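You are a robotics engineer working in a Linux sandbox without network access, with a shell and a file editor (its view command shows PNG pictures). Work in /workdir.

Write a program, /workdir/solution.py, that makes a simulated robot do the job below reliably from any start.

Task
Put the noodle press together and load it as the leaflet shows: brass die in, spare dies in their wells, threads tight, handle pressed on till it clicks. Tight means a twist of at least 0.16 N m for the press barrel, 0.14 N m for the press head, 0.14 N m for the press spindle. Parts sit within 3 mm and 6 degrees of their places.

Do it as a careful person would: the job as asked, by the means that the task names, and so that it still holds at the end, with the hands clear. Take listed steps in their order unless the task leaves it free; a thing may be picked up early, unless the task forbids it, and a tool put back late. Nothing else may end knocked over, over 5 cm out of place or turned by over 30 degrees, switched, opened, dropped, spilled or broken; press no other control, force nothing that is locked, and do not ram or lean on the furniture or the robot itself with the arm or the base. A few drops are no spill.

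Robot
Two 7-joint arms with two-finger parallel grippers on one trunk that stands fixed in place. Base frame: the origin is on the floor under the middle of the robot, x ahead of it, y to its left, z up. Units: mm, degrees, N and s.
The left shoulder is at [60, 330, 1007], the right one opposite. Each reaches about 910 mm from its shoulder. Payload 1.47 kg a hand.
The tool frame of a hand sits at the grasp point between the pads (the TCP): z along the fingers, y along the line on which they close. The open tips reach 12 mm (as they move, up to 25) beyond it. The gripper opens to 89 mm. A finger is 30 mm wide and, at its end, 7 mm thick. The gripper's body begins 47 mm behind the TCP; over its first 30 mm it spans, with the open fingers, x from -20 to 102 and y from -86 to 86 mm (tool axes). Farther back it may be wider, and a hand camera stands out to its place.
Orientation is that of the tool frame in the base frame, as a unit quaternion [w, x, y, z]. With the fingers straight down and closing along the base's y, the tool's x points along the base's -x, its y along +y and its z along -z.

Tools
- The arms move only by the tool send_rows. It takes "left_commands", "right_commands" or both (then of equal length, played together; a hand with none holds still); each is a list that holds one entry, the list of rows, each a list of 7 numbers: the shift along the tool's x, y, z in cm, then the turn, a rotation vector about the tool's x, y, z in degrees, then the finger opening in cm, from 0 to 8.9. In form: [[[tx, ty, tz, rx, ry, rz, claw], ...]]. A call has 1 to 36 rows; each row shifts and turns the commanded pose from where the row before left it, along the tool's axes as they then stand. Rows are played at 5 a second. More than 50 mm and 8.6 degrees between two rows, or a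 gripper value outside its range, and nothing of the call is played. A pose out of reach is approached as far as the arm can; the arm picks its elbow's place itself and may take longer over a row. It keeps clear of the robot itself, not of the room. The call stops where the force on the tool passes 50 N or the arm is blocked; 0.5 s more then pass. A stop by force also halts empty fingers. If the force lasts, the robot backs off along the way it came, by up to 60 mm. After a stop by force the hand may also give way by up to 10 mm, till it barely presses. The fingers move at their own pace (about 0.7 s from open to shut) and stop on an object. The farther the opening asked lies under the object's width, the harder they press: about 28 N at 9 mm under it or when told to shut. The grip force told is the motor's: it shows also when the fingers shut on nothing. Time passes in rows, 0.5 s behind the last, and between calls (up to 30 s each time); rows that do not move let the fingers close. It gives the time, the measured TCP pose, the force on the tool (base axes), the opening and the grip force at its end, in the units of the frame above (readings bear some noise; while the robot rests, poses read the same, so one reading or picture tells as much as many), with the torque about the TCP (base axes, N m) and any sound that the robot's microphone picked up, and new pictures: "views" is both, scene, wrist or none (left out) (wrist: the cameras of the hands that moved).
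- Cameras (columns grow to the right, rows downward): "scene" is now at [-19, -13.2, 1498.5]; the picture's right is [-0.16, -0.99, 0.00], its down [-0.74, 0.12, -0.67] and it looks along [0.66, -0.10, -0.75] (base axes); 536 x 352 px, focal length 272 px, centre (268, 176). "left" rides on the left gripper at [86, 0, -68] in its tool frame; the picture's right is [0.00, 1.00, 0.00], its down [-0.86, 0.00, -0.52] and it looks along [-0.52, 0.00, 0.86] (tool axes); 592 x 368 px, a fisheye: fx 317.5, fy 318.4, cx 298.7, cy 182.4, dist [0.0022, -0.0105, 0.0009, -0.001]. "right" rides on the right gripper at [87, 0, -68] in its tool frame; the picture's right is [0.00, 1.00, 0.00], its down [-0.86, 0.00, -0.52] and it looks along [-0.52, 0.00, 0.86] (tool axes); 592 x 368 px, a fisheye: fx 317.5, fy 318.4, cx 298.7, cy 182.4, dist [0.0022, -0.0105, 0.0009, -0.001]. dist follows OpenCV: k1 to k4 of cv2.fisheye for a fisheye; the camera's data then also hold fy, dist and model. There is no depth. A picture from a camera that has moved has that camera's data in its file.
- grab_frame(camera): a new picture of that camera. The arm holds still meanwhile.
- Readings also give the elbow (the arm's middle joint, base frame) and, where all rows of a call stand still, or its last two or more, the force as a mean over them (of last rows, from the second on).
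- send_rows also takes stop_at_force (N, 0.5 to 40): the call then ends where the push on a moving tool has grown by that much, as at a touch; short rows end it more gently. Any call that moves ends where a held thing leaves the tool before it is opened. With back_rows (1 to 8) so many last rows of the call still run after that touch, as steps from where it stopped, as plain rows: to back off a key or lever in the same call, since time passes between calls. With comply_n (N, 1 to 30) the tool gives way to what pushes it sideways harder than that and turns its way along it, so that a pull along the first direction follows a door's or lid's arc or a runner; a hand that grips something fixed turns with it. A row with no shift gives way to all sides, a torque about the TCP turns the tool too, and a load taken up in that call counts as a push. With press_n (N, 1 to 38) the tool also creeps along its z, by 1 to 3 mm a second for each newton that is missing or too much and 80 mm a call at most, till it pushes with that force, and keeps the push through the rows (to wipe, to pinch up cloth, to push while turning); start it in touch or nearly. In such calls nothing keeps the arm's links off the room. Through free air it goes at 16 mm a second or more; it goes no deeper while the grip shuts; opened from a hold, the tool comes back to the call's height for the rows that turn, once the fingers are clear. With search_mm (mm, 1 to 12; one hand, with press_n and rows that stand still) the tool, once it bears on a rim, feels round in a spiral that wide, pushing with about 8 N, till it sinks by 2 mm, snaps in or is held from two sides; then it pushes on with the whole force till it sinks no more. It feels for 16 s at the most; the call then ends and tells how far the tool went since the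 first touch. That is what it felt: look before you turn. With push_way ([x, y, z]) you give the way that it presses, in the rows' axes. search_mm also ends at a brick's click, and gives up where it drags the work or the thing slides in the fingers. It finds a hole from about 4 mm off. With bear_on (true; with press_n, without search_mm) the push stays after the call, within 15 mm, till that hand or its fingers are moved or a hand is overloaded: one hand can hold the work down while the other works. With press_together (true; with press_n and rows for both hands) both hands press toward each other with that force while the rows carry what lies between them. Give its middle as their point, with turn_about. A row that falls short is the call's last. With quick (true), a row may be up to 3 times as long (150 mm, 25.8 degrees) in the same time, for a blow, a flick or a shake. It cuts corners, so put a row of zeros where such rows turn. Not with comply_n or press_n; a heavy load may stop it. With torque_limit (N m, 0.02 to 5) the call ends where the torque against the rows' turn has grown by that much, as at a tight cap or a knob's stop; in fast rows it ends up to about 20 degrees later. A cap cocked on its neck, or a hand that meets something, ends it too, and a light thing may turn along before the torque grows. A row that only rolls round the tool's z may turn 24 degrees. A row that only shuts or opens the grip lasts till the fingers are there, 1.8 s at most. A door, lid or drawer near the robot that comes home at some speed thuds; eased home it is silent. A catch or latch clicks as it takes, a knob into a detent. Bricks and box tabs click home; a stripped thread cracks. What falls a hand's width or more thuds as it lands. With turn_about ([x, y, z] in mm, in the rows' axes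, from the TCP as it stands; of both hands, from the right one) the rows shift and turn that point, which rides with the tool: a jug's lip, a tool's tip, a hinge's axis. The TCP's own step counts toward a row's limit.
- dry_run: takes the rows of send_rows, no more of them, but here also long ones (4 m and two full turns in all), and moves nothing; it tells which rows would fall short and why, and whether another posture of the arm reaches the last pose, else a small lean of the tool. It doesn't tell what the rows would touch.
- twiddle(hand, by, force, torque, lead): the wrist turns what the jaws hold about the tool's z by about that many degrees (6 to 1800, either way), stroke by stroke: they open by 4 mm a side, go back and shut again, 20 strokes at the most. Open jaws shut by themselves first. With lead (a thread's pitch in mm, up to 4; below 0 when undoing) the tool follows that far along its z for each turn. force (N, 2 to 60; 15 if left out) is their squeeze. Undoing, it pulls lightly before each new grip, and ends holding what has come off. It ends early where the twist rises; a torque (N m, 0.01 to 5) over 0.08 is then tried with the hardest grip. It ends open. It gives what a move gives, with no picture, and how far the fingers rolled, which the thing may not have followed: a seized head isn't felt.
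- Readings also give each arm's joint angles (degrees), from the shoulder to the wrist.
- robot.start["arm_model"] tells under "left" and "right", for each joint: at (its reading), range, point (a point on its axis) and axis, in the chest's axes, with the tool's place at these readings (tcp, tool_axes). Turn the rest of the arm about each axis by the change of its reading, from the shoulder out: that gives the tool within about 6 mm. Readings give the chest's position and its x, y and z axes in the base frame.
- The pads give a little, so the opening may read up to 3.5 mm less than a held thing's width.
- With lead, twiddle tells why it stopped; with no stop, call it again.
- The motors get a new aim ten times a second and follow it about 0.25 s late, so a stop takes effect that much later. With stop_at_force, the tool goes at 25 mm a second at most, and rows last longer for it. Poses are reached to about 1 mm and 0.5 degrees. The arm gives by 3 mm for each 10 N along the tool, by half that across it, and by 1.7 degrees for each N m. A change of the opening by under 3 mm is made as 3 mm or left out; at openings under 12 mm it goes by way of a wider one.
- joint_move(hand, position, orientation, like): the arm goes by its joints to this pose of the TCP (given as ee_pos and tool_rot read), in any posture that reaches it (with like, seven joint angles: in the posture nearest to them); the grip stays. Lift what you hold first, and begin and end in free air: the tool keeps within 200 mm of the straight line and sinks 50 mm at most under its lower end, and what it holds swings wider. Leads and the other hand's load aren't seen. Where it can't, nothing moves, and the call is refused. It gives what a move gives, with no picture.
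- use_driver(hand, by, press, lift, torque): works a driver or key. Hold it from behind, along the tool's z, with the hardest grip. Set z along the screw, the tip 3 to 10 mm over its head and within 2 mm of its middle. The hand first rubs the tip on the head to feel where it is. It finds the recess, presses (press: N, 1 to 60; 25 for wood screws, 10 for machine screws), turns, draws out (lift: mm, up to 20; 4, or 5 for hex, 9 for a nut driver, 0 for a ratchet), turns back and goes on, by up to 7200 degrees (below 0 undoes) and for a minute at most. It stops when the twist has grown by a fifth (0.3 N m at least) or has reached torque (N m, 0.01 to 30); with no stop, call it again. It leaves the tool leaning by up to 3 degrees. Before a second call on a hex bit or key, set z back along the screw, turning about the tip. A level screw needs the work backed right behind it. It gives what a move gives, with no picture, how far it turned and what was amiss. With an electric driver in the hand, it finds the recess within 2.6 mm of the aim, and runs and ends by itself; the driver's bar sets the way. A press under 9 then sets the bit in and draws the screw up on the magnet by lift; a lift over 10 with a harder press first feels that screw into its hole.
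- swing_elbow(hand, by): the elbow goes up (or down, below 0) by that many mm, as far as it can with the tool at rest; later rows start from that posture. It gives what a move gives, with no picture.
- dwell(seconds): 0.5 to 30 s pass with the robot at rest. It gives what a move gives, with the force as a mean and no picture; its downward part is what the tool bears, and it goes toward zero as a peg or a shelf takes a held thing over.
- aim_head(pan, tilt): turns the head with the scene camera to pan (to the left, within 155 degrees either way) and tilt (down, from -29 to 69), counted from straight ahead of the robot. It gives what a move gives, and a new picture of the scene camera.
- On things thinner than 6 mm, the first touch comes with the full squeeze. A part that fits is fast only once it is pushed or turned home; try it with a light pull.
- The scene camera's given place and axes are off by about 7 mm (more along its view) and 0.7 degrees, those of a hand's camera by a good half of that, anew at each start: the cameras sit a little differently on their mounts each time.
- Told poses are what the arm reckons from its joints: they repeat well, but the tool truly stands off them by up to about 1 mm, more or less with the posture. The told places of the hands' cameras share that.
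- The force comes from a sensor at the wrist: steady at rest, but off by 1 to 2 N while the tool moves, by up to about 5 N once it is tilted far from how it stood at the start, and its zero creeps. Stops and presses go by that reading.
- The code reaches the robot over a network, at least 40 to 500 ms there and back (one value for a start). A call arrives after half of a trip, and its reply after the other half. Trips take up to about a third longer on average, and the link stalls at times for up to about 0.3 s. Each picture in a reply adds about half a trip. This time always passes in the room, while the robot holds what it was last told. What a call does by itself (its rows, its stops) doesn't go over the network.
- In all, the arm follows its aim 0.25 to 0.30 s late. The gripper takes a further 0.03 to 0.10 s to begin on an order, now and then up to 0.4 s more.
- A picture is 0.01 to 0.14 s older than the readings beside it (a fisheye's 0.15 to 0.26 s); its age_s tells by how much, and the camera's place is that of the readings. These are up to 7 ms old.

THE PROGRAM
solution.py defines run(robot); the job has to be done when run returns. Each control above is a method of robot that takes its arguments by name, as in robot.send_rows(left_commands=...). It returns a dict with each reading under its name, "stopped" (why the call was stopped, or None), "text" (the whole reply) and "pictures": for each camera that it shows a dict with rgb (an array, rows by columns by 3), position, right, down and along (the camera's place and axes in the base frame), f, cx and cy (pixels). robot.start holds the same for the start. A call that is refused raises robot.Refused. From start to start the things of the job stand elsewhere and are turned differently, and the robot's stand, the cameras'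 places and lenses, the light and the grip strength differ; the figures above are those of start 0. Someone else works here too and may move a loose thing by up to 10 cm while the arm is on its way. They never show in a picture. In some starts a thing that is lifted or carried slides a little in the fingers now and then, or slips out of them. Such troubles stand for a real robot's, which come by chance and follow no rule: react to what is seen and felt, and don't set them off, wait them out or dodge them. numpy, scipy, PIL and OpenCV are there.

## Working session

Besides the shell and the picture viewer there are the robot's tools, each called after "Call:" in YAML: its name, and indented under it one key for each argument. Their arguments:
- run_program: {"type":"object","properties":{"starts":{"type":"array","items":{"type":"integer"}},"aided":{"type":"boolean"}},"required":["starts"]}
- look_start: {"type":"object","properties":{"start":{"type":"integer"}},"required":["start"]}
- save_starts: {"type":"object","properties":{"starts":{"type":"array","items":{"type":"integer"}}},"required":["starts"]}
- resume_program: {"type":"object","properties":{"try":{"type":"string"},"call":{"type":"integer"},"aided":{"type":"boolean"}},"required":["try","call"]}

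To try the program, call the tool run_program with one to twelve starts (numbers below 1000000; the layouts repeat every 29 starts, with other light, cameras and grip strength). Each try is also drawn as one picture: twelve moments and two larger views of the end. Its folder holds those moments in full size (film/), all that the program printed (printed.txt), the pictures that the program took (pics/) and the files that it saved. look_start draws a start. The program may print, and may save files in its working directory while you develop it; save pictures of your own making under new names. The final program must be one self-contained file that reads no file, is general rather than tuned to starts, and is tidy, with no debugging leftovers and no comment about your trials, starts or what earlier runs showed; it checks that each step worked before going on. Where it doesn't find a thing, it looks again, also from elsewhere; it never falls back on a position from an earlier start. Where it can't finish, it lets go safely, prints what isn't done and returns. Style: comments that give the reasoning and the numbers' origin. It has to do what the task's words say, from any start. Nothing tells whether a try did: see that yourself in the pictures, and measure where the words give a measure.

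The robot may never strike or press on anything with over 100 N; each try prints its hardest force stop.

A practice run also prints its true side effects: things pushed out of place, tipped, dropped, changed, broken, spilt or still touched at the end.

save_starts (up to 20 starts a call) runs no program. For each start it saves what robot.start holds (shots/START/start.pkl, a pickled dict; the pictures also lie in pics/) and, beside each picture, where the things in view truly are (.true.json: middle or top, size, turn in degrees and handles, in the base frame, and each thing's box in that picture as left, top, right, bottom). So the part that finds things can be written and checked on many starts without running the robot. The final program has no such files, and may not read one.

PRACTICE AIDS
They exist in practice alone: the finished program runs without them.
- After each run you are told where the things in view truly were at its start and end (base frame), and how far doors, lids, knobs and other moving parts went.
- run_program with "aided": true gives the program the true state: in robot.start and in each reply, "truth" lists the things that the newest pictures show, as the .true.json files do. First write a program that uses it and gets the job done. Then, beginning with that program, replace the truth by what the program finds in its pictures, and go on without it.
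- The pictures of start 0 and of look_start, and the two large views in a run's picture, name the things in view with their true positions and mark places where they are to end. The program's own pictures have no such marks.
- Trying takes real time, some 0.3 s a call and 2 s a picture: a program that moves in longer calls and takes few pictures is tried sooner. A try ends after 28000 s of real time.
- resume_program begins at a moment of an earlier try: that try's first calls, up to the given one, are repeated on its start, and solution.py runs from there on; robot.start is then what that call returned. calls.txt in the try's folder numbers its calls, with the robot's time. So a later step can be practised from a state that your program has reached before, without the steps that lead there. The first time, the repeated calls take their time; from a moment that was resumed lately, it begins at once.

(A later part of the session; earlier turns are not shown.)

View /tmp/m.png

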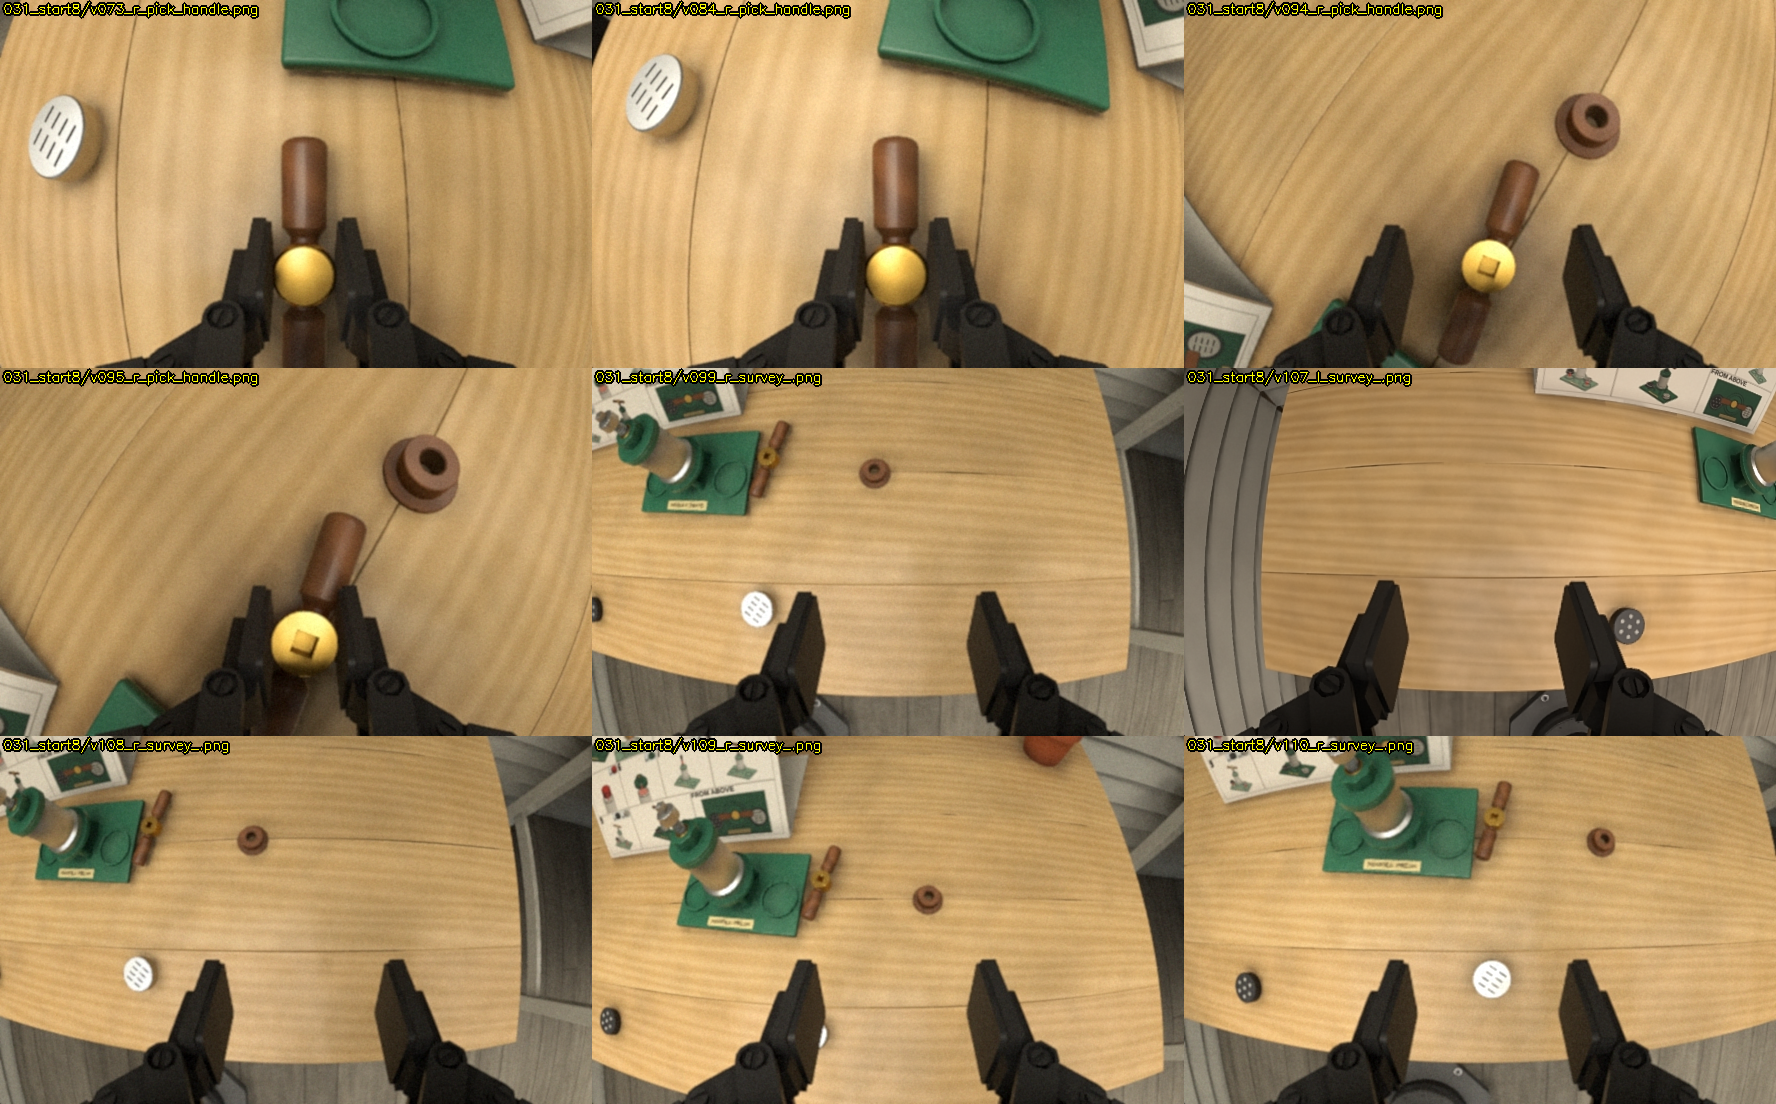

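```bash
cd /workdir; wc -l new/*.py dev/devlog.py; cat new/a_head.py
```

```text
  354 new/a_head.py
  184 new/b_arm.py
  284 new/c_view.py
  226 new/d_eyes.py
  139 new/e_plan.py
  425 new/f_job.py
  118 dev/devlog.py
 1730 total
"""Assemble and load the noodle press in the order of its leaflet.

1 stand, 2 brass die, 3 barrel, 4 dough, 5 piston, 6 head, 7 spindle, 8 handle,
9 spare dies (seen from the label: black in the left well, silver in the right).

Every place is measured by laying a model of the thing over the edges in the hand cameras'
pictures; the cameras are first calibrated on the fingers and the stand.  Units are mm,
degrees, N and N m.  Heights count from the table top.
"""
from itertools import product
from typing import NamedTuple

import cv2
import numpy as np
from scipy.sparse import coo_matrix
from scipy.sparse.csgraph import dijkstra
from scipy.spatial.transform import Rotation

UP = np.array([0.0, 0.0, 1.0])


class Trouble(Exception):
    """A step did not go as it should; it may be tried again."""


# ---------------------------------------------------------------- geometry

def unit(angle):
    return np.array([np.cos(np.radians(angle)), np.sin(np.radians(angle)), 0.0])


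def bearing(v):
    return np.degrees(np.arctan2(v[..., 1], v[..., 0]))


def wrap(angle, period=360):
    return (angle + period / 2) % period - period / 2


def turned(rotvec):
    return Rotation.from_rotvec(rotvec, degrees=True).as_matrix()


def rotvec(matrix):
    return Rotation.from_matrix(matrix).as_rotvec(degrees=True)


def lattice(*axes):
    """All combinations of these values, one to a row."""
    return np.stack(np.meshgrid(*axes, indexing="ij"), -1).reshape(-1, len(axes))


def spaced(first, last, step):
    """From `first` (left out) to `last` in even steps of at most `step`."""
    return np.linspace(first, last, int(np.ceil(abs(last - first) / step - 1e-6)) + 1)[1:]


def tool(heading, lean):
    """Tool axes with a level closing line: the camera's side points to `heading`, and the
    fingertips are swung from straight down toward that side by `lean`."""
    ahead, c, s = unit(heading), np.cos(np.radians(lean)), np.sin(np.radians(lean))
    return np.column_stack([c * ahead + s * UP, unit(heading - 90), s * ahead - c * UP])


def tip(gap):
    """How far the fingertips reach beyond the TCP; they swing on parallel links."""
    return np.interp(gap, [0, 22, 36, 46, 56, 70, 89], [24.7, 25, 24.5, 23.6, 22, 18.7, 12.3])


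class Pose(NamedTuple):
    """Where a tool is."""
    p: np.ndarray
    heading: float
    lean: float

    @property
    def axes(self):
        return tool(self.heading, self.lean)

    def moved(self, shift):
        return self._replace(p=self.p + shift)

    def toward(self, other, share):
        return Pose(*(a + (b - a) * share for a, b in zip(self, other)))


class Spot(NamedTuple):
    """Where a thing is: the middle of its foot, and its own axes as columns."""
    foot: np.ndarray
    axes: np.ndarray

    @classmethod
    def at(cls, foot, way=0.0, tilt=0.0):
        """Its x points to `way`, and its top is tipped toward there by `tilt`."""
        return cls(np.asarray(foot, float), turned(way * UP) @ turned((0, tilt, 0)))

    @property
    def way(self):
        return bearing(self.axes[:, 1]) - 90

    @property
    def tilt(self):
        return np.degrees(np.arccos(np.clip(self.axes[2, 2], -1, 1)))

    def place(self, points):
        return self.foot + np.asarray(points) @ self.axes.T

    def local(self, points):
        return (points - self.foot) @ self.axes

    def moved(self, shift):
        return self._replace(foot=self.foot + shift)

    def tubes(self, shape):
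        tubes = shape.tubes.copy()
        tubes[:, :6] = self.place(tubes[:, :6].reshape(-1, 3)).reshape(-1, 6)
        return tubes


def tube(outer, low, high, inner=0.0, x=0.0, y=0.0):
    """An upright tube as a row of: one end, the other end, outer and inner radius."""
    return [x, y, low, x, y, high, outer, inner]


def extent(tubes, way):
    """How far these tubes reach along a direction."""
    axis = tubes[:, 3:6] - tubes[:, :3]
    across = np.linalg.norm(np.cross(axis, way), axis=1) / np.linalg.norm(axis, axis=1)
    return (np.maximum(tubes[:, :3] @ way, tubes[:, 3:6] @ way) + tubes[:, 6] * across).max()


# ---------------------------------------------------------------- the press and its parts

class Part(NamedTuple):
    name: str
    height: float
    width: float        # between the pads
    band: tuple         # the heights between which it has that width
    low: float          # at the press no finger may reach below this height over its foot
    rim: float          # height of the opening that its foot enters
    rest: float         # height of its foot when the hand has put it in
    home: float         # height of its foot in the finished press
    lies: tuple         # the tilts at which it can lie when it has fallen
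    pitch: float = 0    # of its right-hand thread
    tight: float = 0    # twist that the task asks for


# In the leaflet's order.  `low` keeps the fingers off the rim that the part enters, off the
# head's disc and off the spindle's holder.  Dough and piston slide the last way by themselves.
PARTS = {row[0]: Part(*row) for row in [
    ("brass die", 18, 46, (0, 18), 4.5, 60, 56, 52, (90,)),
    ("barrel", 90, 54, (11, 90), 52, 60, 58, 52, (94,), 3, 0.16),
    ("dough", 44, 43, (0, 44), 24, 142, 121, 70, (90,)),
    ("piston", 24, 46, (0, 24), 11, 142, 133, 114, (90,)),
    ("head", 32, 34, (14, 32), 15.5, 142, 139, 133, (90, 130, 180), 3, 0.14),
    ("spindle", 76, 22, (49, 64), 40, 166, 158, 138, (84,), 4, 0.14),
    ("handle", 20, 26, (0, 20), 3, 214, 203, 202, ()),
    ("black die", 18, 46, (0, 18), 4, 16.5, 13, 13, (90,)),
    ("silver die", 18, 46, (0, 18), 4, 16.5, 13, 13, (90,)),
]}
# In the stand's own axes: x away from the label's side, y to the left.
WELLS = {"black die": (-11.8, 69.9), "silver die": (-11.8, -69.9)}
PLATE = (61.6, 101.5, 10.8)     # half depth, half length, height
LABEL = (-51.0, 7.0, 38.3)      # middle, half depth, half length
LEAFLET = (210.0, 265.0, 20.0)  # half width, height, and how far its front leans back


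class Shape(NamedTuple):
    tubes: np.ndarray
    plate: bool = False

    @property
    def middle(self):
        return (self.tubes[:, 2].min() + self.tubes[:, 5].max()) / 2 * UP


# The edges as the cameras see them; chamfers take up to 2 mm off the true sizes.
SHAPES = {name: Shape(np.array(tubes, float), name == "stand") for name, tubes in {
    "stand": [tube(39.3, 45, 51.3, 18.5), tube(26.9, 51.3, 59.5, 24.1),
              *(tube(25.6, 13.6, 14.1, 0, *well) for well in WELLS.values())],
    "holder": [tube(20.5, 0, 3.4), tube(14.3, 3.4, 17, 6)],
    "brass die": [tube(22.2, 0, 17.3)],
    "silver die": [tube(22.2, 0, 17.3)],
    "black die": [tube(22.7, 0, 16.1)],
    "barrel": [tube(32, 0, 10.4, 28), tube(26.3, 10.4, 88.5, 23.8)],
    "dough": [tube(20.8, 0, 42)],
    "piston": [tube(22.6, 0, 22)],
    "head": [tube(30.8, 0, 12.5), tube(15.7, 12.5, 30.6), tube(8.8, 30.6, 31, 6.4)],
    "spindle": [tube(5.5, 0, 49), tube(10.6, 49, 62.9), tube(4.4, 62.9, 74.2)],
    "handle": [tube(12.5, 0, 19), *([s * 18.8, 0, 10, s * 54.3, 0, 10, 9.4, 0] for s in (-1, 1))],
}.items()}

# How a thing looks from above: the share of its edges that shows clearly, and its brightness,
# greenness and blueness as logarithms against the table's wood.
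LOOKS = {
    "holder": (0.65, -0.73, -0.17, -0.17),
    "brass die": (0.75, -0.47, -0.04, -0.33),
    "silver die": (0.75, 0.28, 0.16, 0.47),
    "black die": (0.86, -0.68, 0.16, 0.46),
    "barrel": (0.63, -0.38, 0.03, 0.10),
    "dough": (0.65, 0.17, 0.11, 0.28),
    "piston": (0.87, -0.28, -0.70, -0.51),
    "head": (0.75, -0.70, 0.64, 0.71),
    "spindle": (0.40, -0.36, 0.07, 0.24),
    "handle": (0.55, -0.41, -0.16, -0.20),
}


def resting(name, under, way, tilt):
    """The spot of a thing that rests with its middle over the point `under`."""
    spot = Spot.at(np.zeros(3), way, tilt)
    rise = extent(spot.tubes(SHAPES[name]), -UP) + 0.8 * (tilt > 0)     # for the chamfers
    return spot.moved(under - spot.place(SHAPES[name].middle) * (1, 1, 0) + rise * UP)


class Hold(NamedTuple):
    """How a part sits in the hand: it is upright when the tool leans by `lean`, the middle of
    its foot is at `foot` in tool axes, and its x is turned by `skew` from the heading."""
    part: Part
    lean: float
    foot: np.ndarray
    skew: float = 0.0

    @classmethod
    def planned(cls, part, lean, tilt=0.0):
        """The hold in which the pads cover most of the part's band, or None.  The fingertips stay
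        above `low`, and off the table while the part lies tilted; the part stays off the palm."""
        end, up, down = tip(part.width), tool(0, lean)[2], -tool(0, lean - tilt)[2]
        tubes = Spot(np.zeros(3), tool(0, lean).T).tubes(SHAPES[part.name])
        feet = lattice(np.arange(-30, 30.1, 0.5), [0], end + np.arange(-35, 15, 0.5)) - np.mean(part.band) * up
        x, _, z = (feet[:, None] + np.linspace(*part.band, 15)[:, None] * up).T
        cover = np.sqrt(np.clip(np.min([15 - np.abs(x), end - z, z - end + 35], axis=0), 0, 15)).mean(0)
        corners = np.array([(-15, 0, end), (15, 0, end)])
        cover *= (corners @ up).min() - feet @ up >= part.low
        cover *= (corners @ down).max() + 1.5 <= feet @ down + extent(tubes, down)
        cover *= extent(tubes, -UP) - feet[:, 2] < 42
        enough = cover.max() * np.ptp(part.band) > 10       # as 6 mm of it, 3 mm inside the pad
        return cls(part, lean, feet[cover.argmax()]) if enough else None

    def pose(self, foot, heading, tilt=0.0):
        """The tool's pose that has the foot at `foot` and the top tipped toward the heading."""
        return Pose(foot - tool(heading, self.lean - tilt) @ self.foot, heading, self.lean - tilt)

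    def spot(self, hand):
        """The part's spot, from the tool's."""
        return Spot(hand.place(self.foot), hand.axes @ tool(0, self.lean).T @ turned(self.skew * UP))

    def measured(self, hand, spot):
        """The hold that has the part at `spot`; the jaws centre it between them."""
        axes = hand.axes.T @ spot.axes
        lean = self.lean + wrap(np.degrees(np.arctan2(axes[0, 2], -axes[2, 2])) - self.lean)
        skew = bearing(tool(0, lean) @ axes[:, 0]) if self.part.name == "handle" else 0.0
        return Hold(self.part, lean, hand.local(spot.foot) * (1, 0, 1), wrap(skew, 180))

    def balls(self):
        """The part as balls (x, y, z, radius) in tool axes."""
        spot, balls = self.spot(Spot(np.zeros(3), np.eye(3))), []
        for row in spot.tubes(SHAPES[self.part.name]):
            a, b, radius = row[:3], row[3:6], min(row[6], 8)
            ring = np.array([unit(angle)[:2] for angle in range(0, 360, 60)]) @ np.linalg.svd([b - a])[2][1:]
            inset = (b - a) * min(radius / np.linalg.norm(b - a), 0.5)
            balls += [[*(end + (row[6] - radius) * out), radius + 1]
                      for end in (a + inset, b - inset) for out in (ring if row[6] > 11 else ring[:1] * 0)]
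        return np.array(balls)


def hand_balls(gap):
    """The hand as balls (x, y, z, radius) in tool axes: fingers, links, body, camera, wrist."""
    half, end = gap / 2, tip(gap)
    side = [(x, half + r, end - back, r) for x in (-11.5, 0, 11.5)
            for back, r in ((3.5, 3.5), (14, 6), (26, 6), (38, 7))]
    side += [(0, half + 18, end - 55, 15), (0, max(half + 32, 46), -54, 16)]
    side += [(0, 26, z, r) for z, r in ((-76, 30), (-105, 34), (-130, 37))]
    side += [(-45, 10, -92, 14), (-45, 10, -112, 14), (0, 14, -172, 40)]
    middle = [(93, 0, -82, 21), (60, 0, -110, 14), (0, 0, -205, 48), (0, 0, -255, 70)]
    return np.array(side + [(x, -y, z, r) for x, y, z, r in side] + middle, float)


class Bench:
    """What is known of the table: the things on it, and how far the press has grown."""

    def __init__(self):
        self.table = 735.0      # only a first guess; the calibration measures it
        self.stand = None
        self.leaflet = None     # the middle of its lower front edge, with x pointing behind it
        self.loose = {}         # the spots of what lies about
        self.fitted = {}        # the spots of the parts that are in, in the stand's axes

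    def point(self, x, y, height=0.0):
        return np.array([x, y, self.table + height])

    def level(self, table):
        shift = (table - self.table) * UP
        self.table, self.stand = table, self.stand.moved(shift)
        self.loose = {name: spot.moved(shift) for name, spot in self.loose.items()}

    def target(self, name, height):
        return self.stand.place((*WELLS.get(name, (0, 0)), height))

    def fit(self, name, height, way=0.0):
        self.fitted[name] = Spot.at((*WELLS.get(name, (0, 0)), height), way - self.stand.way)
        self.loose.pop(name, None)

    def press(self):
        """The stand with all that is screwed to it."""
        return Shape(np.vstack([SHAPES["stand"].tubes] + [
            spot.tubes(SHAPES[name]) for name, spot in self.fitted.items() if PARTS[name].pitch]), True)

    def tubes(self, *skip):
        """All that is round, but for the things named."""
        tubes = [np.zeros((0, 8))]
        tubes += [spot.tubes(SHAPES[name]) for name, spot in self.loose.items() if name not in skip]
        if self.stand is not None:
            tubes += [self.stand.tubes(Shape(spot.tubes(SHAPES[name])))
                      for name, spot in self.fitted.items() if not PARTS[name].pitch and name not in skip]
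            if "stand" not in skip:
                tubes.append(self.stand.tubes(self.press()))
        return np.vstack(tubes)

    def floor(self, point):
        """The height of what a thing at this point lies on."""
        on_plate = (np.abs(self.stand.local(point))[:2] < PLATE[:2]).all()
        return self.table + on_plate * (PLATE[2] + 1)

    def room(self, points, *skip):
        """The distance from each point to the nearest thing on the table, up to 110 mm."""
        room = np.full(len(points), 110.0)
        tubes = self.tubes(*skip)
        if self.stand is not None:
            tubes = np.vstack([tubes, self.stand.tubes(Shape(np.array([tube(40, 0, 45)])))])    # its legs
            beyond = np.abs(self.stand.local(points)) - PLATE - UP
            room = np.minimum(room, np.linalg.norm(np.maximum(beyond, 0), axis=1) + np.minimum(beyond.max(1), 0))
        middles, halves = (tubes[:, :3] + tubes[:, 3:6]) / 2, (tubes[:, 3:6] - tubes[:, :3]) / 2
        for middle, half, radius in zip(middles, halves, tubes[:, 6]):
            length, offset = np.linalg.norm(half), points - middle
            square = np.einsum("ij,ij->i", offset, offset)
            near = np.flatnonzero(square < (room + length + radius + 2) ** 2)
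            along = offset[near] @ half / length
            beside, over = np.sqrt(np.abs(square[near] - along ** 2)) - radius - 0.5, np.abs(along) - length - 1
            gap = np.where(np.minimum(beside, over) > 0, np.hypot(beside, over), np.maximum(beside, over))
            room[near] = np.minimum(room[near], gap)
        if self.leaflet is not None:
            (x, y, z), (half, height, slope) = self.leaflet.local(points).T, LEAFLET
            front = z * np.sin(np.radians(slope)) - x * np.cos(np.radians(slope))
            room = np.minimum(room, np.max([front, np.abs(y) - half - 10, z - height], axis=0))
        return room

    def clearance(self, pose, balls, *skip):
        """The least distance from these balls to the things, for each place in `pose`.  The table
        counts only for the hand's bulk: fingers and load are meant to come down to it."""
        centres = np.atleast_2d(pose.p)[:, None] + balls[:, :3] @ pose.axes.T
        room = self.room(centres.reshape(-1, 3), *skip).reshape(centres.shape[:2])
        room = np.where(balls[:, 3] > 10, np.minimum(room, centres[..., 2] - self.table), room)
        return (room - balls[:, 3]).min(1)
```

```bash
cd /workdir; cat new/c_view.py new/d_eyes.py
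```

```text
# ---------------------------------------------------------------- pictures

def hidden(points, eye, tubes):
    """Which points have one of these tubes between them and the eye."""
    length = np.linalg.norm(tubes[:, 3:6] - tubes[:, :3], axis=1)
    axis = (tubes[:, 3:6] - tubes[:, :3]) / length[:, None]
    start, ray = points[:, None] - tubes[:, :3], (eye - points)[:, None]
    h, dh = (start * axis).sum(2), (ray * axis).sum(2) + 1e-9
    start, ray = start - h[..., None] * axis, ray - dh[..., None] * axis
    # The tubes are shrunk by 0.2 mm, so that they do not hide their own edges.
    first, last = np.sort(np.clip([(0.2 - h) / dh, (length - 0.2 - h) / dh], 0, 1), axis=0)
    a, b, c = (ray * ray).sum(2) + 1e-9, (start * ray).sum(2), (start * start).sum(2)
    near, enter, leave = (np.sqrt(np.abs(c + 2 * b * t + a * t * t))
                          for t in (np.clip(-b / a, first, last), first, last))
    solid = (tubes[:, 7] == 0) | (np.maximum(enter, leave) > tubes[:, 7] + 0.2)
    return ((last > first) & (near < tubes[:, 6] - 0.2) & solid).any(1)


def dotted(a, b, spacing):
    """Points along a line, each with the line's direction."""
    a, b = np.array(a, float), np.array(b, float)
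    length = np.linalg.norm(b - a)
    count = max(1, int(length / spacing))
    share = (np.arange(count)[:, None] + 0.5) / count
    return np.hstack([a + (b - a) * share, np.tile((b - a) / length, (count, 1))])


def outline(shape, eye, spacing):
    """The edges that a shape shows to `eye`, all in its own axes: points with their directions."""
    edges = []
    for *ends, outer, inner in shape.tubes:
        a, b = np.reshape(ends, (2, 3))
        axis = (b - a) / np.linalg.norm(b - a)
        front = eye - a - (eye - a) @ axis * axis + 1e-9
        distance = np.linalg.norm(front)
        front = front / distance
        side = np.cross(axis, front)
        for end, radius in product((a, b), (outer, inner)):
            angle = np.linspace(0, 2 * np.pi, int(2 * np.pi * radius / spacing), endpoint=False)
            c, s = np.cos(angle)[:, None], np.sin(angle)[:, None]
            edges.append(np.hstack([end + radius * (c * front + s * side), c * side - s * front]))
        if distance > outer:
            c = outer / distance
            for s in (-1, 1):
                flank = outer * (c * front + s * np.sqrt(1 - c * c) * side)
                edges.append(dotted(a + flank, b + flank, spacing))
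    if shape.plate:
        square = np.array([(1, 1), (-1, 1), (-1, -1), (1, -1), (1, 1)])
        plate, label = square * PLATE[:2], square * LABEL[1:] + (LABEL[0], 0)
        for a, b in zip(plate, plate[1:]):
            # A side that faces the eye ends at its rounded lower edge, 4 mm off the table.
            z = 4 if (eye[:2] - a) @ (a + b) > 0 else PLATE[2]
            edges.append(dotted((*a, z), (*b, z), spacing))
        edges += [dotted((*a, PLATE[2] + 0.5), (*b, PLATE[2] + 0.5), spacing)
                  for a, b in zip(label, label[1:])]
    edges = np.vstack(edges)
    return edges[~hidden(edges[:, :3], eye, shape.tubes)]


def finger_edges(gap):
    """The edges of both fingers that the hand's camera sees against the table, in tool axes."""
    lines = [((-14.1, -0.2, -33), (-14.1, -0.2, -3)), ((-12, -0.2, -1.4), (12, -0.2, -1.4)),
             ((15, 3, -1.3), (15, 6, -1.3)), ((15, 7.2, -2), (15, 7.2, -15)),
             ((15, 9.7, -20), (15, 9.7, -35))]
    ends = np.array(lines) + (0, gap / 2, tip(gap))
    return np.vstack([dotted(*(pair * (1, s, 1)), 0.7) for pair in ends for s in (-1, 1)])


class View:
    """A picture of a hand's camera."""
    # Where the camera is told to sit in tool axes, and its right, down and along as columns.
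    SEAT = np.array([86.3, 0, -67.4])
    AXES = np.array([[0, -0.8557, -0.5175], [1, 0, 0], [0, -0.5175, 0.8557]])
    # Brightness and two colour contrasts: brass and dough differ from wood more in hue.
    CHANNELS = np.array([[1 / 3, 1 / 3, 1 / 3], [1.2, -1.2, 0], [0.4, 0.4, -0.8]], np.float32)

    def __init__(self, picture, tcp, gap, mount):
        self.picture, self.gap = picture, gap
        self.told = np.column_stack([picture[key] for key in ("right", "down", "along")])
        self.hand = Spot(tcp, self.told @ self.AXES.T)
        self.rgb = picture["rgb"].astype(np.float32)
        self.wood = np.median(self.rgb[:240:4, 60:-60:4].reshape(-1, 3), axis=0)
        self.sharp = cv2.GaussianBlur(self.rgb @ self.CHANNELS.T, (0, 0), 0.7)
        self.mounted(mount)

    def mounted(self, mount):
        """Set the camera's shift and turn against its told seat."""
        self.eye = self.hand.place(self.SEAT) + self.told @ mount[:3]
        self.frame = self.told @ turned(mount[3:])
        self.kept = {}

    def project(self, points):
        """Pixels as complex numbers, by the fisheye model of OpenCV."""
        lens = self.picture
        x, y, z = np.moveaxis((points - self.eye) @ self.frame, -1, 0)
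        r = np.hypot(x, y) + 1e-9
        angle = np.arctan2(r, z)
        bent = angle * np.polyval([*lens["dist"][::-1], 1], np.minimum(angle, 1.3) ** 2) / r
        return lens["cx"] + lens["f"] * bent * x + 1j * (lens["cy"] + lens["fy"] * bent * y)

    @staticmethod
    def sample(image, pixels):
        pixels = np.atleast_2d(pixels)
        return cv2.remap(image, np.float32(pixels.real), np.float32(pixels.imag), cv2.INTER_LINEAR)

    def free(self):
        """1 in the picture, 0 on the fingers and their links."""
        if "free" not in self.kept:
            self.kept["free"] = free = np.ones(self.rgb.shape[:2], np.float32)
            boxes = [(16, (-1, 8), (-18, 0)), (16, (-1, 11), (-42, -16)),
                     (17, (2, 22), (-58, -38)), (17, (4, 45), (-85, -56))]
            for (x, ys, zs), s in product(boxes, (-1, 1)):
                corners = (lattice((-x, x), ys, zs) + (0, self.gap / 2, tip(self.gap))) * (1, s, 1)
                pixels = self.project(self.hand.place(corners))
                cv2.fillConvexPoly(free, cv2.convexHull(np.int32(np.c_[pixels.real, pixels.imag])), 0)
        return self.kept["free"]

    def tints(self, points):
        """Brightness, greenness and blueness at these points, as logarithms against the wood that
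        fills most of the picture: that takes out light and colour cast.  Unseen ones are masked."""
        pixels = self.project(points)
        tints = np.log((self.sample(self.rgb, pixels) + 15) / (self.wood + 15))
        tints = tints @ np.array([[1 / 3, -1, -1], [1 / 3, 1, 0], [1 / 3, 0, 1]])
        return np.ma.array(tints, mask=np.dstack([self.sample(self.free(), pixels) < 0.99] * 3))

    def field(self, blur, masked):
        """For each pixel the direction of its edge, as a doubled angle whose size goes to 1 from
        a contrast of about a tenth on; then a 1 to count the pixel."""
        if (blur, masked) not in self.kept:
            smooth = cv2.GaussianBlur(self.sharp, (0, 0), blur)
            dy, dx = np.gradient(smooth, axis=(0, 1))
            faint = 0.04 * (smooth[..., 0] + 30) / np.hypot(blur, 1)
            square = ((dx + 1j * dy) ** 2).sum(2) / ((dx * dx + dy * dy).sum(2) + faint ** 2)
            field = np.float32(np.dstack([square.real, square.imag, np.ones(square.shape)]))
            self.kept[blur, masked] = field * self.free()[..., None] if masked else field
        return self.kept[blur, masked]

    def traced(self, edges, spot):
        """The pixels of these edge points, and the directions across the edges there."""
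        pixels = self.project(spot.place(edges[:, :3]))
        along = self.project(spot.place(edges[:, :3] + 0.1 * edges[:, 3:])) - pixels
        return pixels, 1j * along / (np.abs(along) + 1e-9)

    def agreement(self, edges, spot, shifts, blur, masked):
        """For each shift of a thing: the summed agreement of the picture's edge directions with
        these edges (1 along, -1 across), and how many of them are in sight."""
        pixels, across = self.traced(edges, spot)
        world = spot.place(edges[:, :3])
        # Exact for the edges' middle, and to first order for the others against it.
        middle = world.mean(0)
        slope = np.array([self.project(world + step) - pixels for step in np.eye(3)])
        common = self.project(middle + shifts) - self.project(middle)
        found = self.sample(self.field(blur, masked),
                            pixels + common[:, None] + shifts @ (slope - slope.mean(1)[:, None]))
        double = np.complex64(across ** 2)
        return found[..., 0] @ double.real + found[..., 1] @ double.imag, found[..., 2].sum(1)

    def visible(self, shape, spot, others, spacing, fingers=True):
        """The edges of a thing that neither the tubes `others` nor the fingers hide, and how
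        many there would be without them.  What is between the fingers is in front of them."""
        edges = outline(shape, spot.local(self.eye), spacing)
        world = spot.place(edges[:, :3])
        seen = ~hidden(world, self.eye, others)
        if fingers:
            pixels, free = self.project(world), self.free()
            between = np.abs(self.hand.local(world)[:, 1]) < self.gap / 2 + 1
            seen &= np.where(between, self.sample(np.ones_like(free), pixels)[0], self.sample(free, pixels)[0]) > 0.99
        return edges[seen], len(edges)

    def snap(self, edges, spot, reach):
        """For each edge point the strongest edge of the picture within `reach` pixels across it:
        the points that have one, its pixels and the directions across."""
        pixels, across = self.traced(edges, spot)
        if not len(edges):
            return edges[:, :3], pixels, across
        steps = np.arange(-reach - 1, reach + 1.01, 0.5)
        profile = sum(self.sample(self.sharp, pixels[:, None] + (steps + 1j * aside) * across[:, None])
                      for aside in (-1.2, 0, 1.2)) / 3
        strength = np.linalg.norm(np.gradient(profile, axis=1), axis=2)
        strength /= profile[..., 0].mean(1, keepdims=True) + 30
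        peak = np.zeros(strength.shape, bool)
        peak[:, 1:-1] = (strength[:, 1:-1] >= strength[:, :-2]) & (strength[:, 1:-1] > strength[:, 2:])
        # All clear edges count alike, so that the nearest of them is taken.
        weight = peak * np.minimum(strength, 0.08) * np.exp(-0.5 * (steps / (0.7 * reach)) ** 2)
        best = np.clip(weight.argmax(1), 1, len(steps) - 2)
        a, b, c = (strength[np.arange(len(best)), best + k] for k in (-1, 0, 1))
        offset = steps[best] + 0.25 * (a - c) / np.minimum(a - 2 * b + c, -1e-9)
        good = (weight.max(1) > 0) & (b > 0.012)    # above the wood's grain
        return edges[good, :3], (pixels + offset * across)[good], across[good]


def fit(scene, spread, reaches, found=None):
    """The numbers x, within about `spread` of zero, that lay models on the pictures' edges.
    `scene(x)` lists (view, function that gives the edges, spot).  Each round pairs the edges
    anew within its reach, but the first one may be given its pairs."""
    spread = np.array(spread, float)
    x = np.zeros(len(spread))
    for reach in reaches:
        found = found or [view.snap(edges(), spot, reach) for view, edges, spot in scene(x)]

        def misses(x):
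            return np.concatenate([((view.project(spot.place(points)) - pixels) * across.conj()).real
                                   for (view, _, spot), (points, pixels, across) in zip(scene(x), found)])

        for _ in range(3):      # Gauss-Newton with Cauchy's weights, which ignore wrong pairs
            miss = misses(x)
            slope = np.array([(misses(x + 0.01 * step) - miss) / 0.01 for step in np.eye(len(x))])
            weighted = slope / (1 + (4 * miss / reach) ** 2)
            x = x - np.linalg.solve(weighted @ slope.T + np.diag(spread ** -2),
                                    weighted @ miss + x / spread ** 2)
        found = None
    return x


class Sight(NamedTuple):
    """A shape, the pictures that it is sought in, and the tubes that may hide it."""
    shape: Shape
    views: list
    others: np.ndarray

    def likeness(self, spot):
        """How well the pictures show it there (up to 1), and how many pictures' worth of it is in
        sight.  The 0.15 keeps a mere sliver from scoring."""
        total = count = 0.0
        for view in self.views:
            edges, whole = view.visible(self.shape, spot, self.others, 2.0)
            if len(edges):
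                total += view.agreement(edges, spot, np.zeros((1, 3)), 1.0, False)[0][0] / whole
                count += len(edges) / whole
        return total / (count + 0.15), count

    def search(self, spots, shifts):
        """The best of these spots, each tried with all these shifts, and its rough likeness."""
        total, count = np.zeros((2, len(spots), len(shifts)))
        wide = np.abs(shifts).max() > 20    # then the fingers hide other edges at each shift
        for (i, spot), view in product(enumerate(spots), self.views):
            edges, whole = view.visible(self.shape, spot, self.others[:0] if wide else self.others, 3.5, not wide)
            if len(edges):
                agree, seen = view.agreement(edges, spot, shifts, 1.5, wide)
                total[i] += agree / whole
                count[i] += seen / whole
        scores = total / (count + 0.15)
        i, j = np.unravel_index(scores.argmax(), scores.shape)
        return spots[i].moved(shifts[j]), scores[i, j]

    def stepped(self, spot, shift, turn):
        """The spot, shifted and then turned about the upright line through its middle."""
        axes = turned(turn * UP) @ spot.axes
        return Spot(spot.place(self.shape.middle) + shift - axes @ self.shape.middle, axes)

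    def refine(self, spot, spread):
        """The spot, fitted in x, y, z and turn; `spread` tells how far each is to be expected."""
        free = np.flatnonzero(spread)

        def placed(x):
            step = np.zeros(4)
            step[free] = x
            return self.stepped(spot, step[:3], step[3])

        def scene(x):
            at = placed(x)
            return [(view, lambda view=view: view.visible(self.shape, at, self.others, 1.5)[0], at)
                    for view in self.views]

        return placed(fit(scene, np.array(spread)[free], (4, 2.5, 2)))

    def track(self, spot, span, spread, turns=(0,)):
        """Search level within `span`, at each of these turns, then refine."""
        steps = np.linspace(-span, span, 2 * min(span, 14) + 1)
        spots = [self.stepped(spot, 0, turn) for turn in turns]
        return self.refine(self.search(spots, lattice(steps, steps, [0]))[0], spread)

    def tint(self, spot):
        """Its colour.  Points inside it lie within its outline from any side.  Glare
        bleaches the metal parts, so the brighter half of the pictures is left out."""
        cloud = lattice(np.linspace(0.25, 0.75, 3), *[np.linspace(-0.45, 0.45, 5)] * 2)
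        points = np.vstack([t[:3] + cloud[:, :1] * (t[3:6] - t[:3])
                            + t[6] * cloud[:, 1:] @ np.linalg.svd([t[3:6] - t[:3]])[2][1:]
                            for t in spot.tubes(self.shape) if np.linalg.norm(t[3:6] - t[:3]) > 3])
        each = [np.ma.compress_rows(view.tints(points)[0]) for view in self.views]
        each = sorted(tuple(np.median(tints, axis=0)) for tints in each if len(tints) > 8)
        return np.median(each[:(len(each) + 1) // 2], axis=0) if each else np.zeros(3)


def stamp(image, cell, pattern, ways):
    """Where on a map, and turned to which of `ways`, a pattern fits best: (score, row, column, way).
    The pattern is a sum of boxes (middle x, half x, half y, weight)."""
    size = int(max(np.hypot(abs(x) + dx, dy) for x, dx, dy, _ in pattern) / cell)
    around = lattice(*[np.arange(-size, size + 1) * cell] * 2, [0])
    best = []
    for way in ways:
        x, y, _ = (around @ turned(way * UP)).T
        kernel = sum(weight * ((np.abs(x - middle) < dx) & (np.abs(y) < dy))
                     for middle, dx, dy, weight in pattern).reshape(2 * size + 1, -1)
        scores = cv2.filter2D(np.float32(image), -1, kernel / kernel[kernel > 0].sum(),
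                              borderType=cv2.BORDER_CONSTANT)
        best.append((scores.max(), *np.unravel_index(scores.argmax(), scores.shape), way))
    return max(best)


class Eyes:
    """Keeps the bench up to date from pictures."""
    CELL = 3.0      # of the chart, which covers all of the table that the hands reach
    XS, YS = np.arange(400, 1100, CELL), np.arange(-720, 720, CELL)
    SEEN = 0.3      # a likeness halfway between a thing's and that of the bare table

    def __init__(self, bench):
        self.bench = bench
        self.fallen = set()     # parts that need not be upright on the table any more

    # ---- the cameras ----

    @staticmethod
    def seat(views):
        """A camera's shift from its told seat, by where it sees its own fingers."""
        shifts = lattice(np.arange(-8, 8.1), np.arange(-8, 8.1), np.arange(-12, 12.1, 1.5))
        scores = sum(view.agreement(finger_edges(view.gap)[::3], view.hand, -shifts @ view.told.T, 2, False)[0]
                     for view in views)

        def mount(x):
            return np.r_[shifts[scores.argmax()] + x, 0, 0, 0]

        def scene(x):
            for view in views:
                view.mounted(mount(x))
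            return [(view, lambda view=view: finger_edges(view.gap), view.hand) for view in views]

        x = fit(scene, (5, 5, 5), (5, 3, 2))
        scene(x)
        return mount(x)

    def calibrate(self, views, mount):
        """The camera's mount and the stand's spot that suit the fingers and the stand in all of
        these views.  The spreads are those that the robot's description gives."""
        shape, stand, others = self.bench.press(), self.bench.stand, self.bench.tubes("stand")
        found = []
        for view in views:
            sight = Sight(shape, [view], others)
            own = sight.track(stand, 12, (3, 3, 3, 1))
            if sight.likeness(own)[0] < self.SEEN + 0.1:
                raise Trouble("the stand is no longer where it was")
            found += [view.snap(view.visible(shape, own, others, 2)[0], own, 2),
                      view.snap(finger_edges(view.gap), view.hand, 2)]

        def scene(x):
            at, rows = Spot.at(stand.foot + x[6:9], stand.way + x[9]), []
            for view in views:
                view.mounted(mount + x[:6])
                rows += [(view, lambda view=view: view.visible(shape, at, others, 2)[0], at),
                         (view, lambda view=view: finger_edges(view.gap), view.hand)]
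            return rows

        x = fit(scene, (3, 3, 3, 0.5, 0.5, 0.5, 5, 5, 5, 1), (12, 3, 2, 2), found)
        at = scene(x)[0][2]
        if min(Sight(shape, [view], others).likeness(at)[0] for view in views) < self.SEEN + 0.1:
            raise Trouble("the views of the stand do not agree")
        return mount + x[:6], at

    # ---- the whole table ----

    def survey(self, views):
        """The pictures are laid on the table's plane; their median is a chart of its colours."""
        bench = self.bench
        points = lattice(self.XS, self.YS, [bench.table + 7]).reshape(len(self.XS), len(self.YS), 3)
        chart = np.ma.median(np.ma.stack([view.tints(points) for view in views]), axis=0).filled(0)
        points = points - 7 * UP

        # The leaflet is a white card, so a long straight border between wood and white.
        score, *cell, way = stamp(np.sign(chart[..., 2] - 0.15), self.CELL,
                                  [(15, 15, LEAFLET[0], 1), (-15, 15, LEAFLET[0], -1)], range(-45, 46))
        bench.leaflet = Spot.at(points[tuple(cell)], way) if score > 1.2 else None      # of at most 2

        # The stand is a green plate with wood all round it and a pale label on one side.
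        sight = Sight(bench.press(), views, np.zeros((0, 8)))
        _, *cell, way = stamp(chart[..., 1] > 0.35, self.CELL, [
            (0, PLATE[0] + 12, PLATE[1] + 12, -1), (0, *PLATE[:2], 2), (*LABEL, -2)], range(-180, 180, 3))
        guesses = [Spot.at(points[tuple(cell)], way)] + [bench.stand] * (bench.stand is not None)
        stand = max((sight.track(guess, 8, (3, 3, 0, 3)) for guess in guesses),
                    key=lambda spot: sight.likeness(spot)[0])
        if sight.likeness(stand)[0] < self.SEEN:
            raise Trouble("the stand is not to be seen")
        bench.stand = stand

        # Whatever else stands out from the wood around it may be a part.
        ground = cv2.medianBlur(np.uint8(np.clip(chart * 100 + 128, 0, 255)), 45) / 100 - 1.28
        relief = cv2.GaussianBlur(np.linalg.norm((chart - ground) * (0.6, 1, 1), axis=2), (0, 0), 2)
        peaks = points[(relief == cv2.dilate(relief, np.ones((15, 15)))) & (relief > 0.08)]
        self.find_parts(views, peaks[(peaks[:, 0] > 470) & (peaks[:, 0] < 1000)])

    def rate(self, name, sight, spot):
        """About 1 for a thing that shows its usual share of edges and has its usual colour."""
        usual, *colour = LOOKS[name]
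        off = np.linalg.norm((sight.tint(spot) - colour) * (0.5, 1, 1)) / (0.7 + np.linalg.norm(colour))
        return min(sight.likeness(spot)[0] / usual, 1) - 1.4 * off

    def find_parts(self, views, places):
        bench, kept = self.bench, {}
        for name, spot in bench.loose.items():
            sight = Sight(SHAPES[name], views, bench.tubes(name))
            spot = sight.track(spot, 5, (2, 2, 0, 3 * self.oblong(name, spot)))
            if self.rate(name, sight, spot) > 0.5:
                kept[name] = spot
        bench.loose = kept
        wanted = [name for name in LOOKS if name not in kept and name not in bench.fitted]
        places = list(places[bench.room(places + 8 * UP) > 0])
        if self.fallen & set(wanted):
            places += list(bench.stand.place(lattice((-30, 30), (-68, 68), [PLATE[2] + 1])))

        found, others = [], bench.tubes()
        shifts = lattice(*[np.arange(-36, 37, 3.0)] * 2, [0])   # a peak may lie at a part's end
        for name, place in product(wanted, places):
            near = sorted(views, key=lambda view: np.linalg.norm(view.eye - place))[:4]
            for tilt in (0,) * (name != "spindle") + (PARTS[name].lies if name in self.fallen else ()):
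                ways = range(0, 360, 12) if tilt % 180 else range(0, 180, 12) if name == "handle" else [0]
                spot, rough = Sight(SHAPES[name], near, others).search(
                    [resting(name, place, way, tilt) for way in ways], shifts)
                if rough > 0.4 * LOOKS[name][0] and abs(bench.floor(spot.place(SHAPES[name].middle)) - place[2]) < 1:
                    sight = Sight(SHAPES[name], views, others)
                    spot = sight.refine(spot, (3, 3, 0, 5 * self.oblong(name, spot)))
                    found.append((self.rate(name, sight, spot), name, spot))
        # The surest first; nothing can lie where something else has been found.
        best = {}
        for score, name, spot in sorted(found, key=lambda row: -row[0]):
            if score > 0.2 and name not in best and bench.room(spot.place([SHAPES[name].middle]))[0] > 4:
                best[name], bench.loose[name] = score, spot

        # The spindle only stands in its holder, and a part may have fallen onto its own opening.
        for name in wanted:
            spots = [bench.loose["holder"]] if name == "spindle" and "holder" in bench.loose else []
            if name in self.fallen:
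                part = PARTS[name]
                heights = [part.rest if part.pitch else part.home] + [part.rim] * (name not in WELLS)
                spots += [Spot.at(bench.target(name, height)) for height in heights]
            for spot in spots:
                sight = Sight(SHAPES[name], views, bench.tubes(name))
                spot = sight.track(spot, 5, (2, 2, 0, 5 * self.oblong(name, spot)),
                                   range(0, 180, 12) if name == "handle" else [0])
                score = self.rate(name, sight, spot)
                if score > best.get(name, 0.2):
                    best[name], bench.loose[name] = score, spot

    # ---- single things, from close by ----

    @staticmethod
    def oblong(name, spot):
        """Whether it can be seen which way the thing points."""
        return name == "handle" or 1 < spot.tilt < 179

    def locate(self, view, name, span):
        """A loose part's spot, and its likeness there."""
        spot, shape = self.bench.loose[name], SHAPES[name]
        oblong = self.oblong(name, spot)
        if name == "spindle" and abs(spot.foot[2] - self.bench.table) < 1:
            shape = Shape(np.vstack([shape.tubes, SHAPES["holder"].tubes]))     # which shows better
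        sight = Sight(shape, [view], self.bench.tubes(name, "holder"))
        spot = sight.track(spot, span, (3, 3, 0, 5 * oblong), range(-42, 43, 7) if oblong else [0])
        return spot, sight.likeness(spot)[0]

    def refit(self, view, hold=None):
        """Measure the press anew, from where the hand works on it."""
        bench = self.bench
        others = bench.tubes("stand")
        if hold is not None:
            others = np.vstack([others, hold.spot(view.hand).tubes(SHAPES[hold.part.name])])
        sight = Sight(bench.press(), [view], others)
        stand = sight.track(bench.stand, 8, (3, 3, 0, 1))
        if sight.likeness(stand)[0] < self.SEEN:
            raise Trouble("the press is no longer where it was")
        bench.stand = stand

    def slide(self, view, hold):
        """The hold as it is now.  One picture tells nothing of depth, so this rests on a part
        sliding downward; what is under 1.5 mm is the picture's own doubt."""
        name, spot = hold.part.name, hold.spot(view.hand)
        sight = Sight(SHAPES[name], [view], np.zeros((0, 8)))
        found = sight.search([spot], np.arange(-12, 4, 0.5)[:, None] * UP)[0]
        found = sight.refine(found, (0, 0, 3, 3 * (name == "handle")))
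        if sight.likeness(found)[0] < 0.5 * self.SEEN:
            raise Trouble(f"the {name} has shifted in the hand")
        return hold.measured(view.hand, found) if abs(found.foot[2] - spot.foot[2]) > 1.5 else hold

    @staticmethod
    def face(view, top):
        """How spotted and how red the surface round this point is."""
        steps = np.arange(-13, 13.1, 0.5)
        tints = view.tints(top + lattice(steps, steps, [0]).reshape(len(steps), -1, 3)).data
        light = cv2.GaussianBlur(tints[..., 0], (0, 0), 1.5)
        return np.std(light - cv2.GaussianBlur(light, (0, 0), 6)), -np.median(tints[..., 1])

    def seated(self, view, name):
        """Whether a part is seen in its place.  An empty opening is as round as the part, so its
        face has to tell: dies have holes, the piston is red, and none is green like the stand.
        The bounds lie about midway between the faces that they tell apart."""
        bench, part = self.bench, PARTS[name]
        bench.fitted.pop(name, None)
        spot = Spot.at(bench.target(name, part.home))
        sight = Sight(SHAPES[name], [view], bench.tubes(name))
        found = sight.track(spot, 6, (2, 2, 0, 0))
        spotted, red = self.face(view, found.foot + part.height * UP)
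        if (sight.likeness(found)[0] < 0.5 * LOOKS[name][0] or red < -0.3
                or (spotted > 0.038, red > 0.1) != (name.endswith("die"), name == "piston")):
            return False
        # Tubes centre their parts; a shallow well may not.  The task allows 3 mm.
        if name in WELLS and np.linalg.norm(found.foot - spot.foot) > 2.5:
            bench.loose[name] = found
            return False
        bench.fit(name, part.home)
        return True
```

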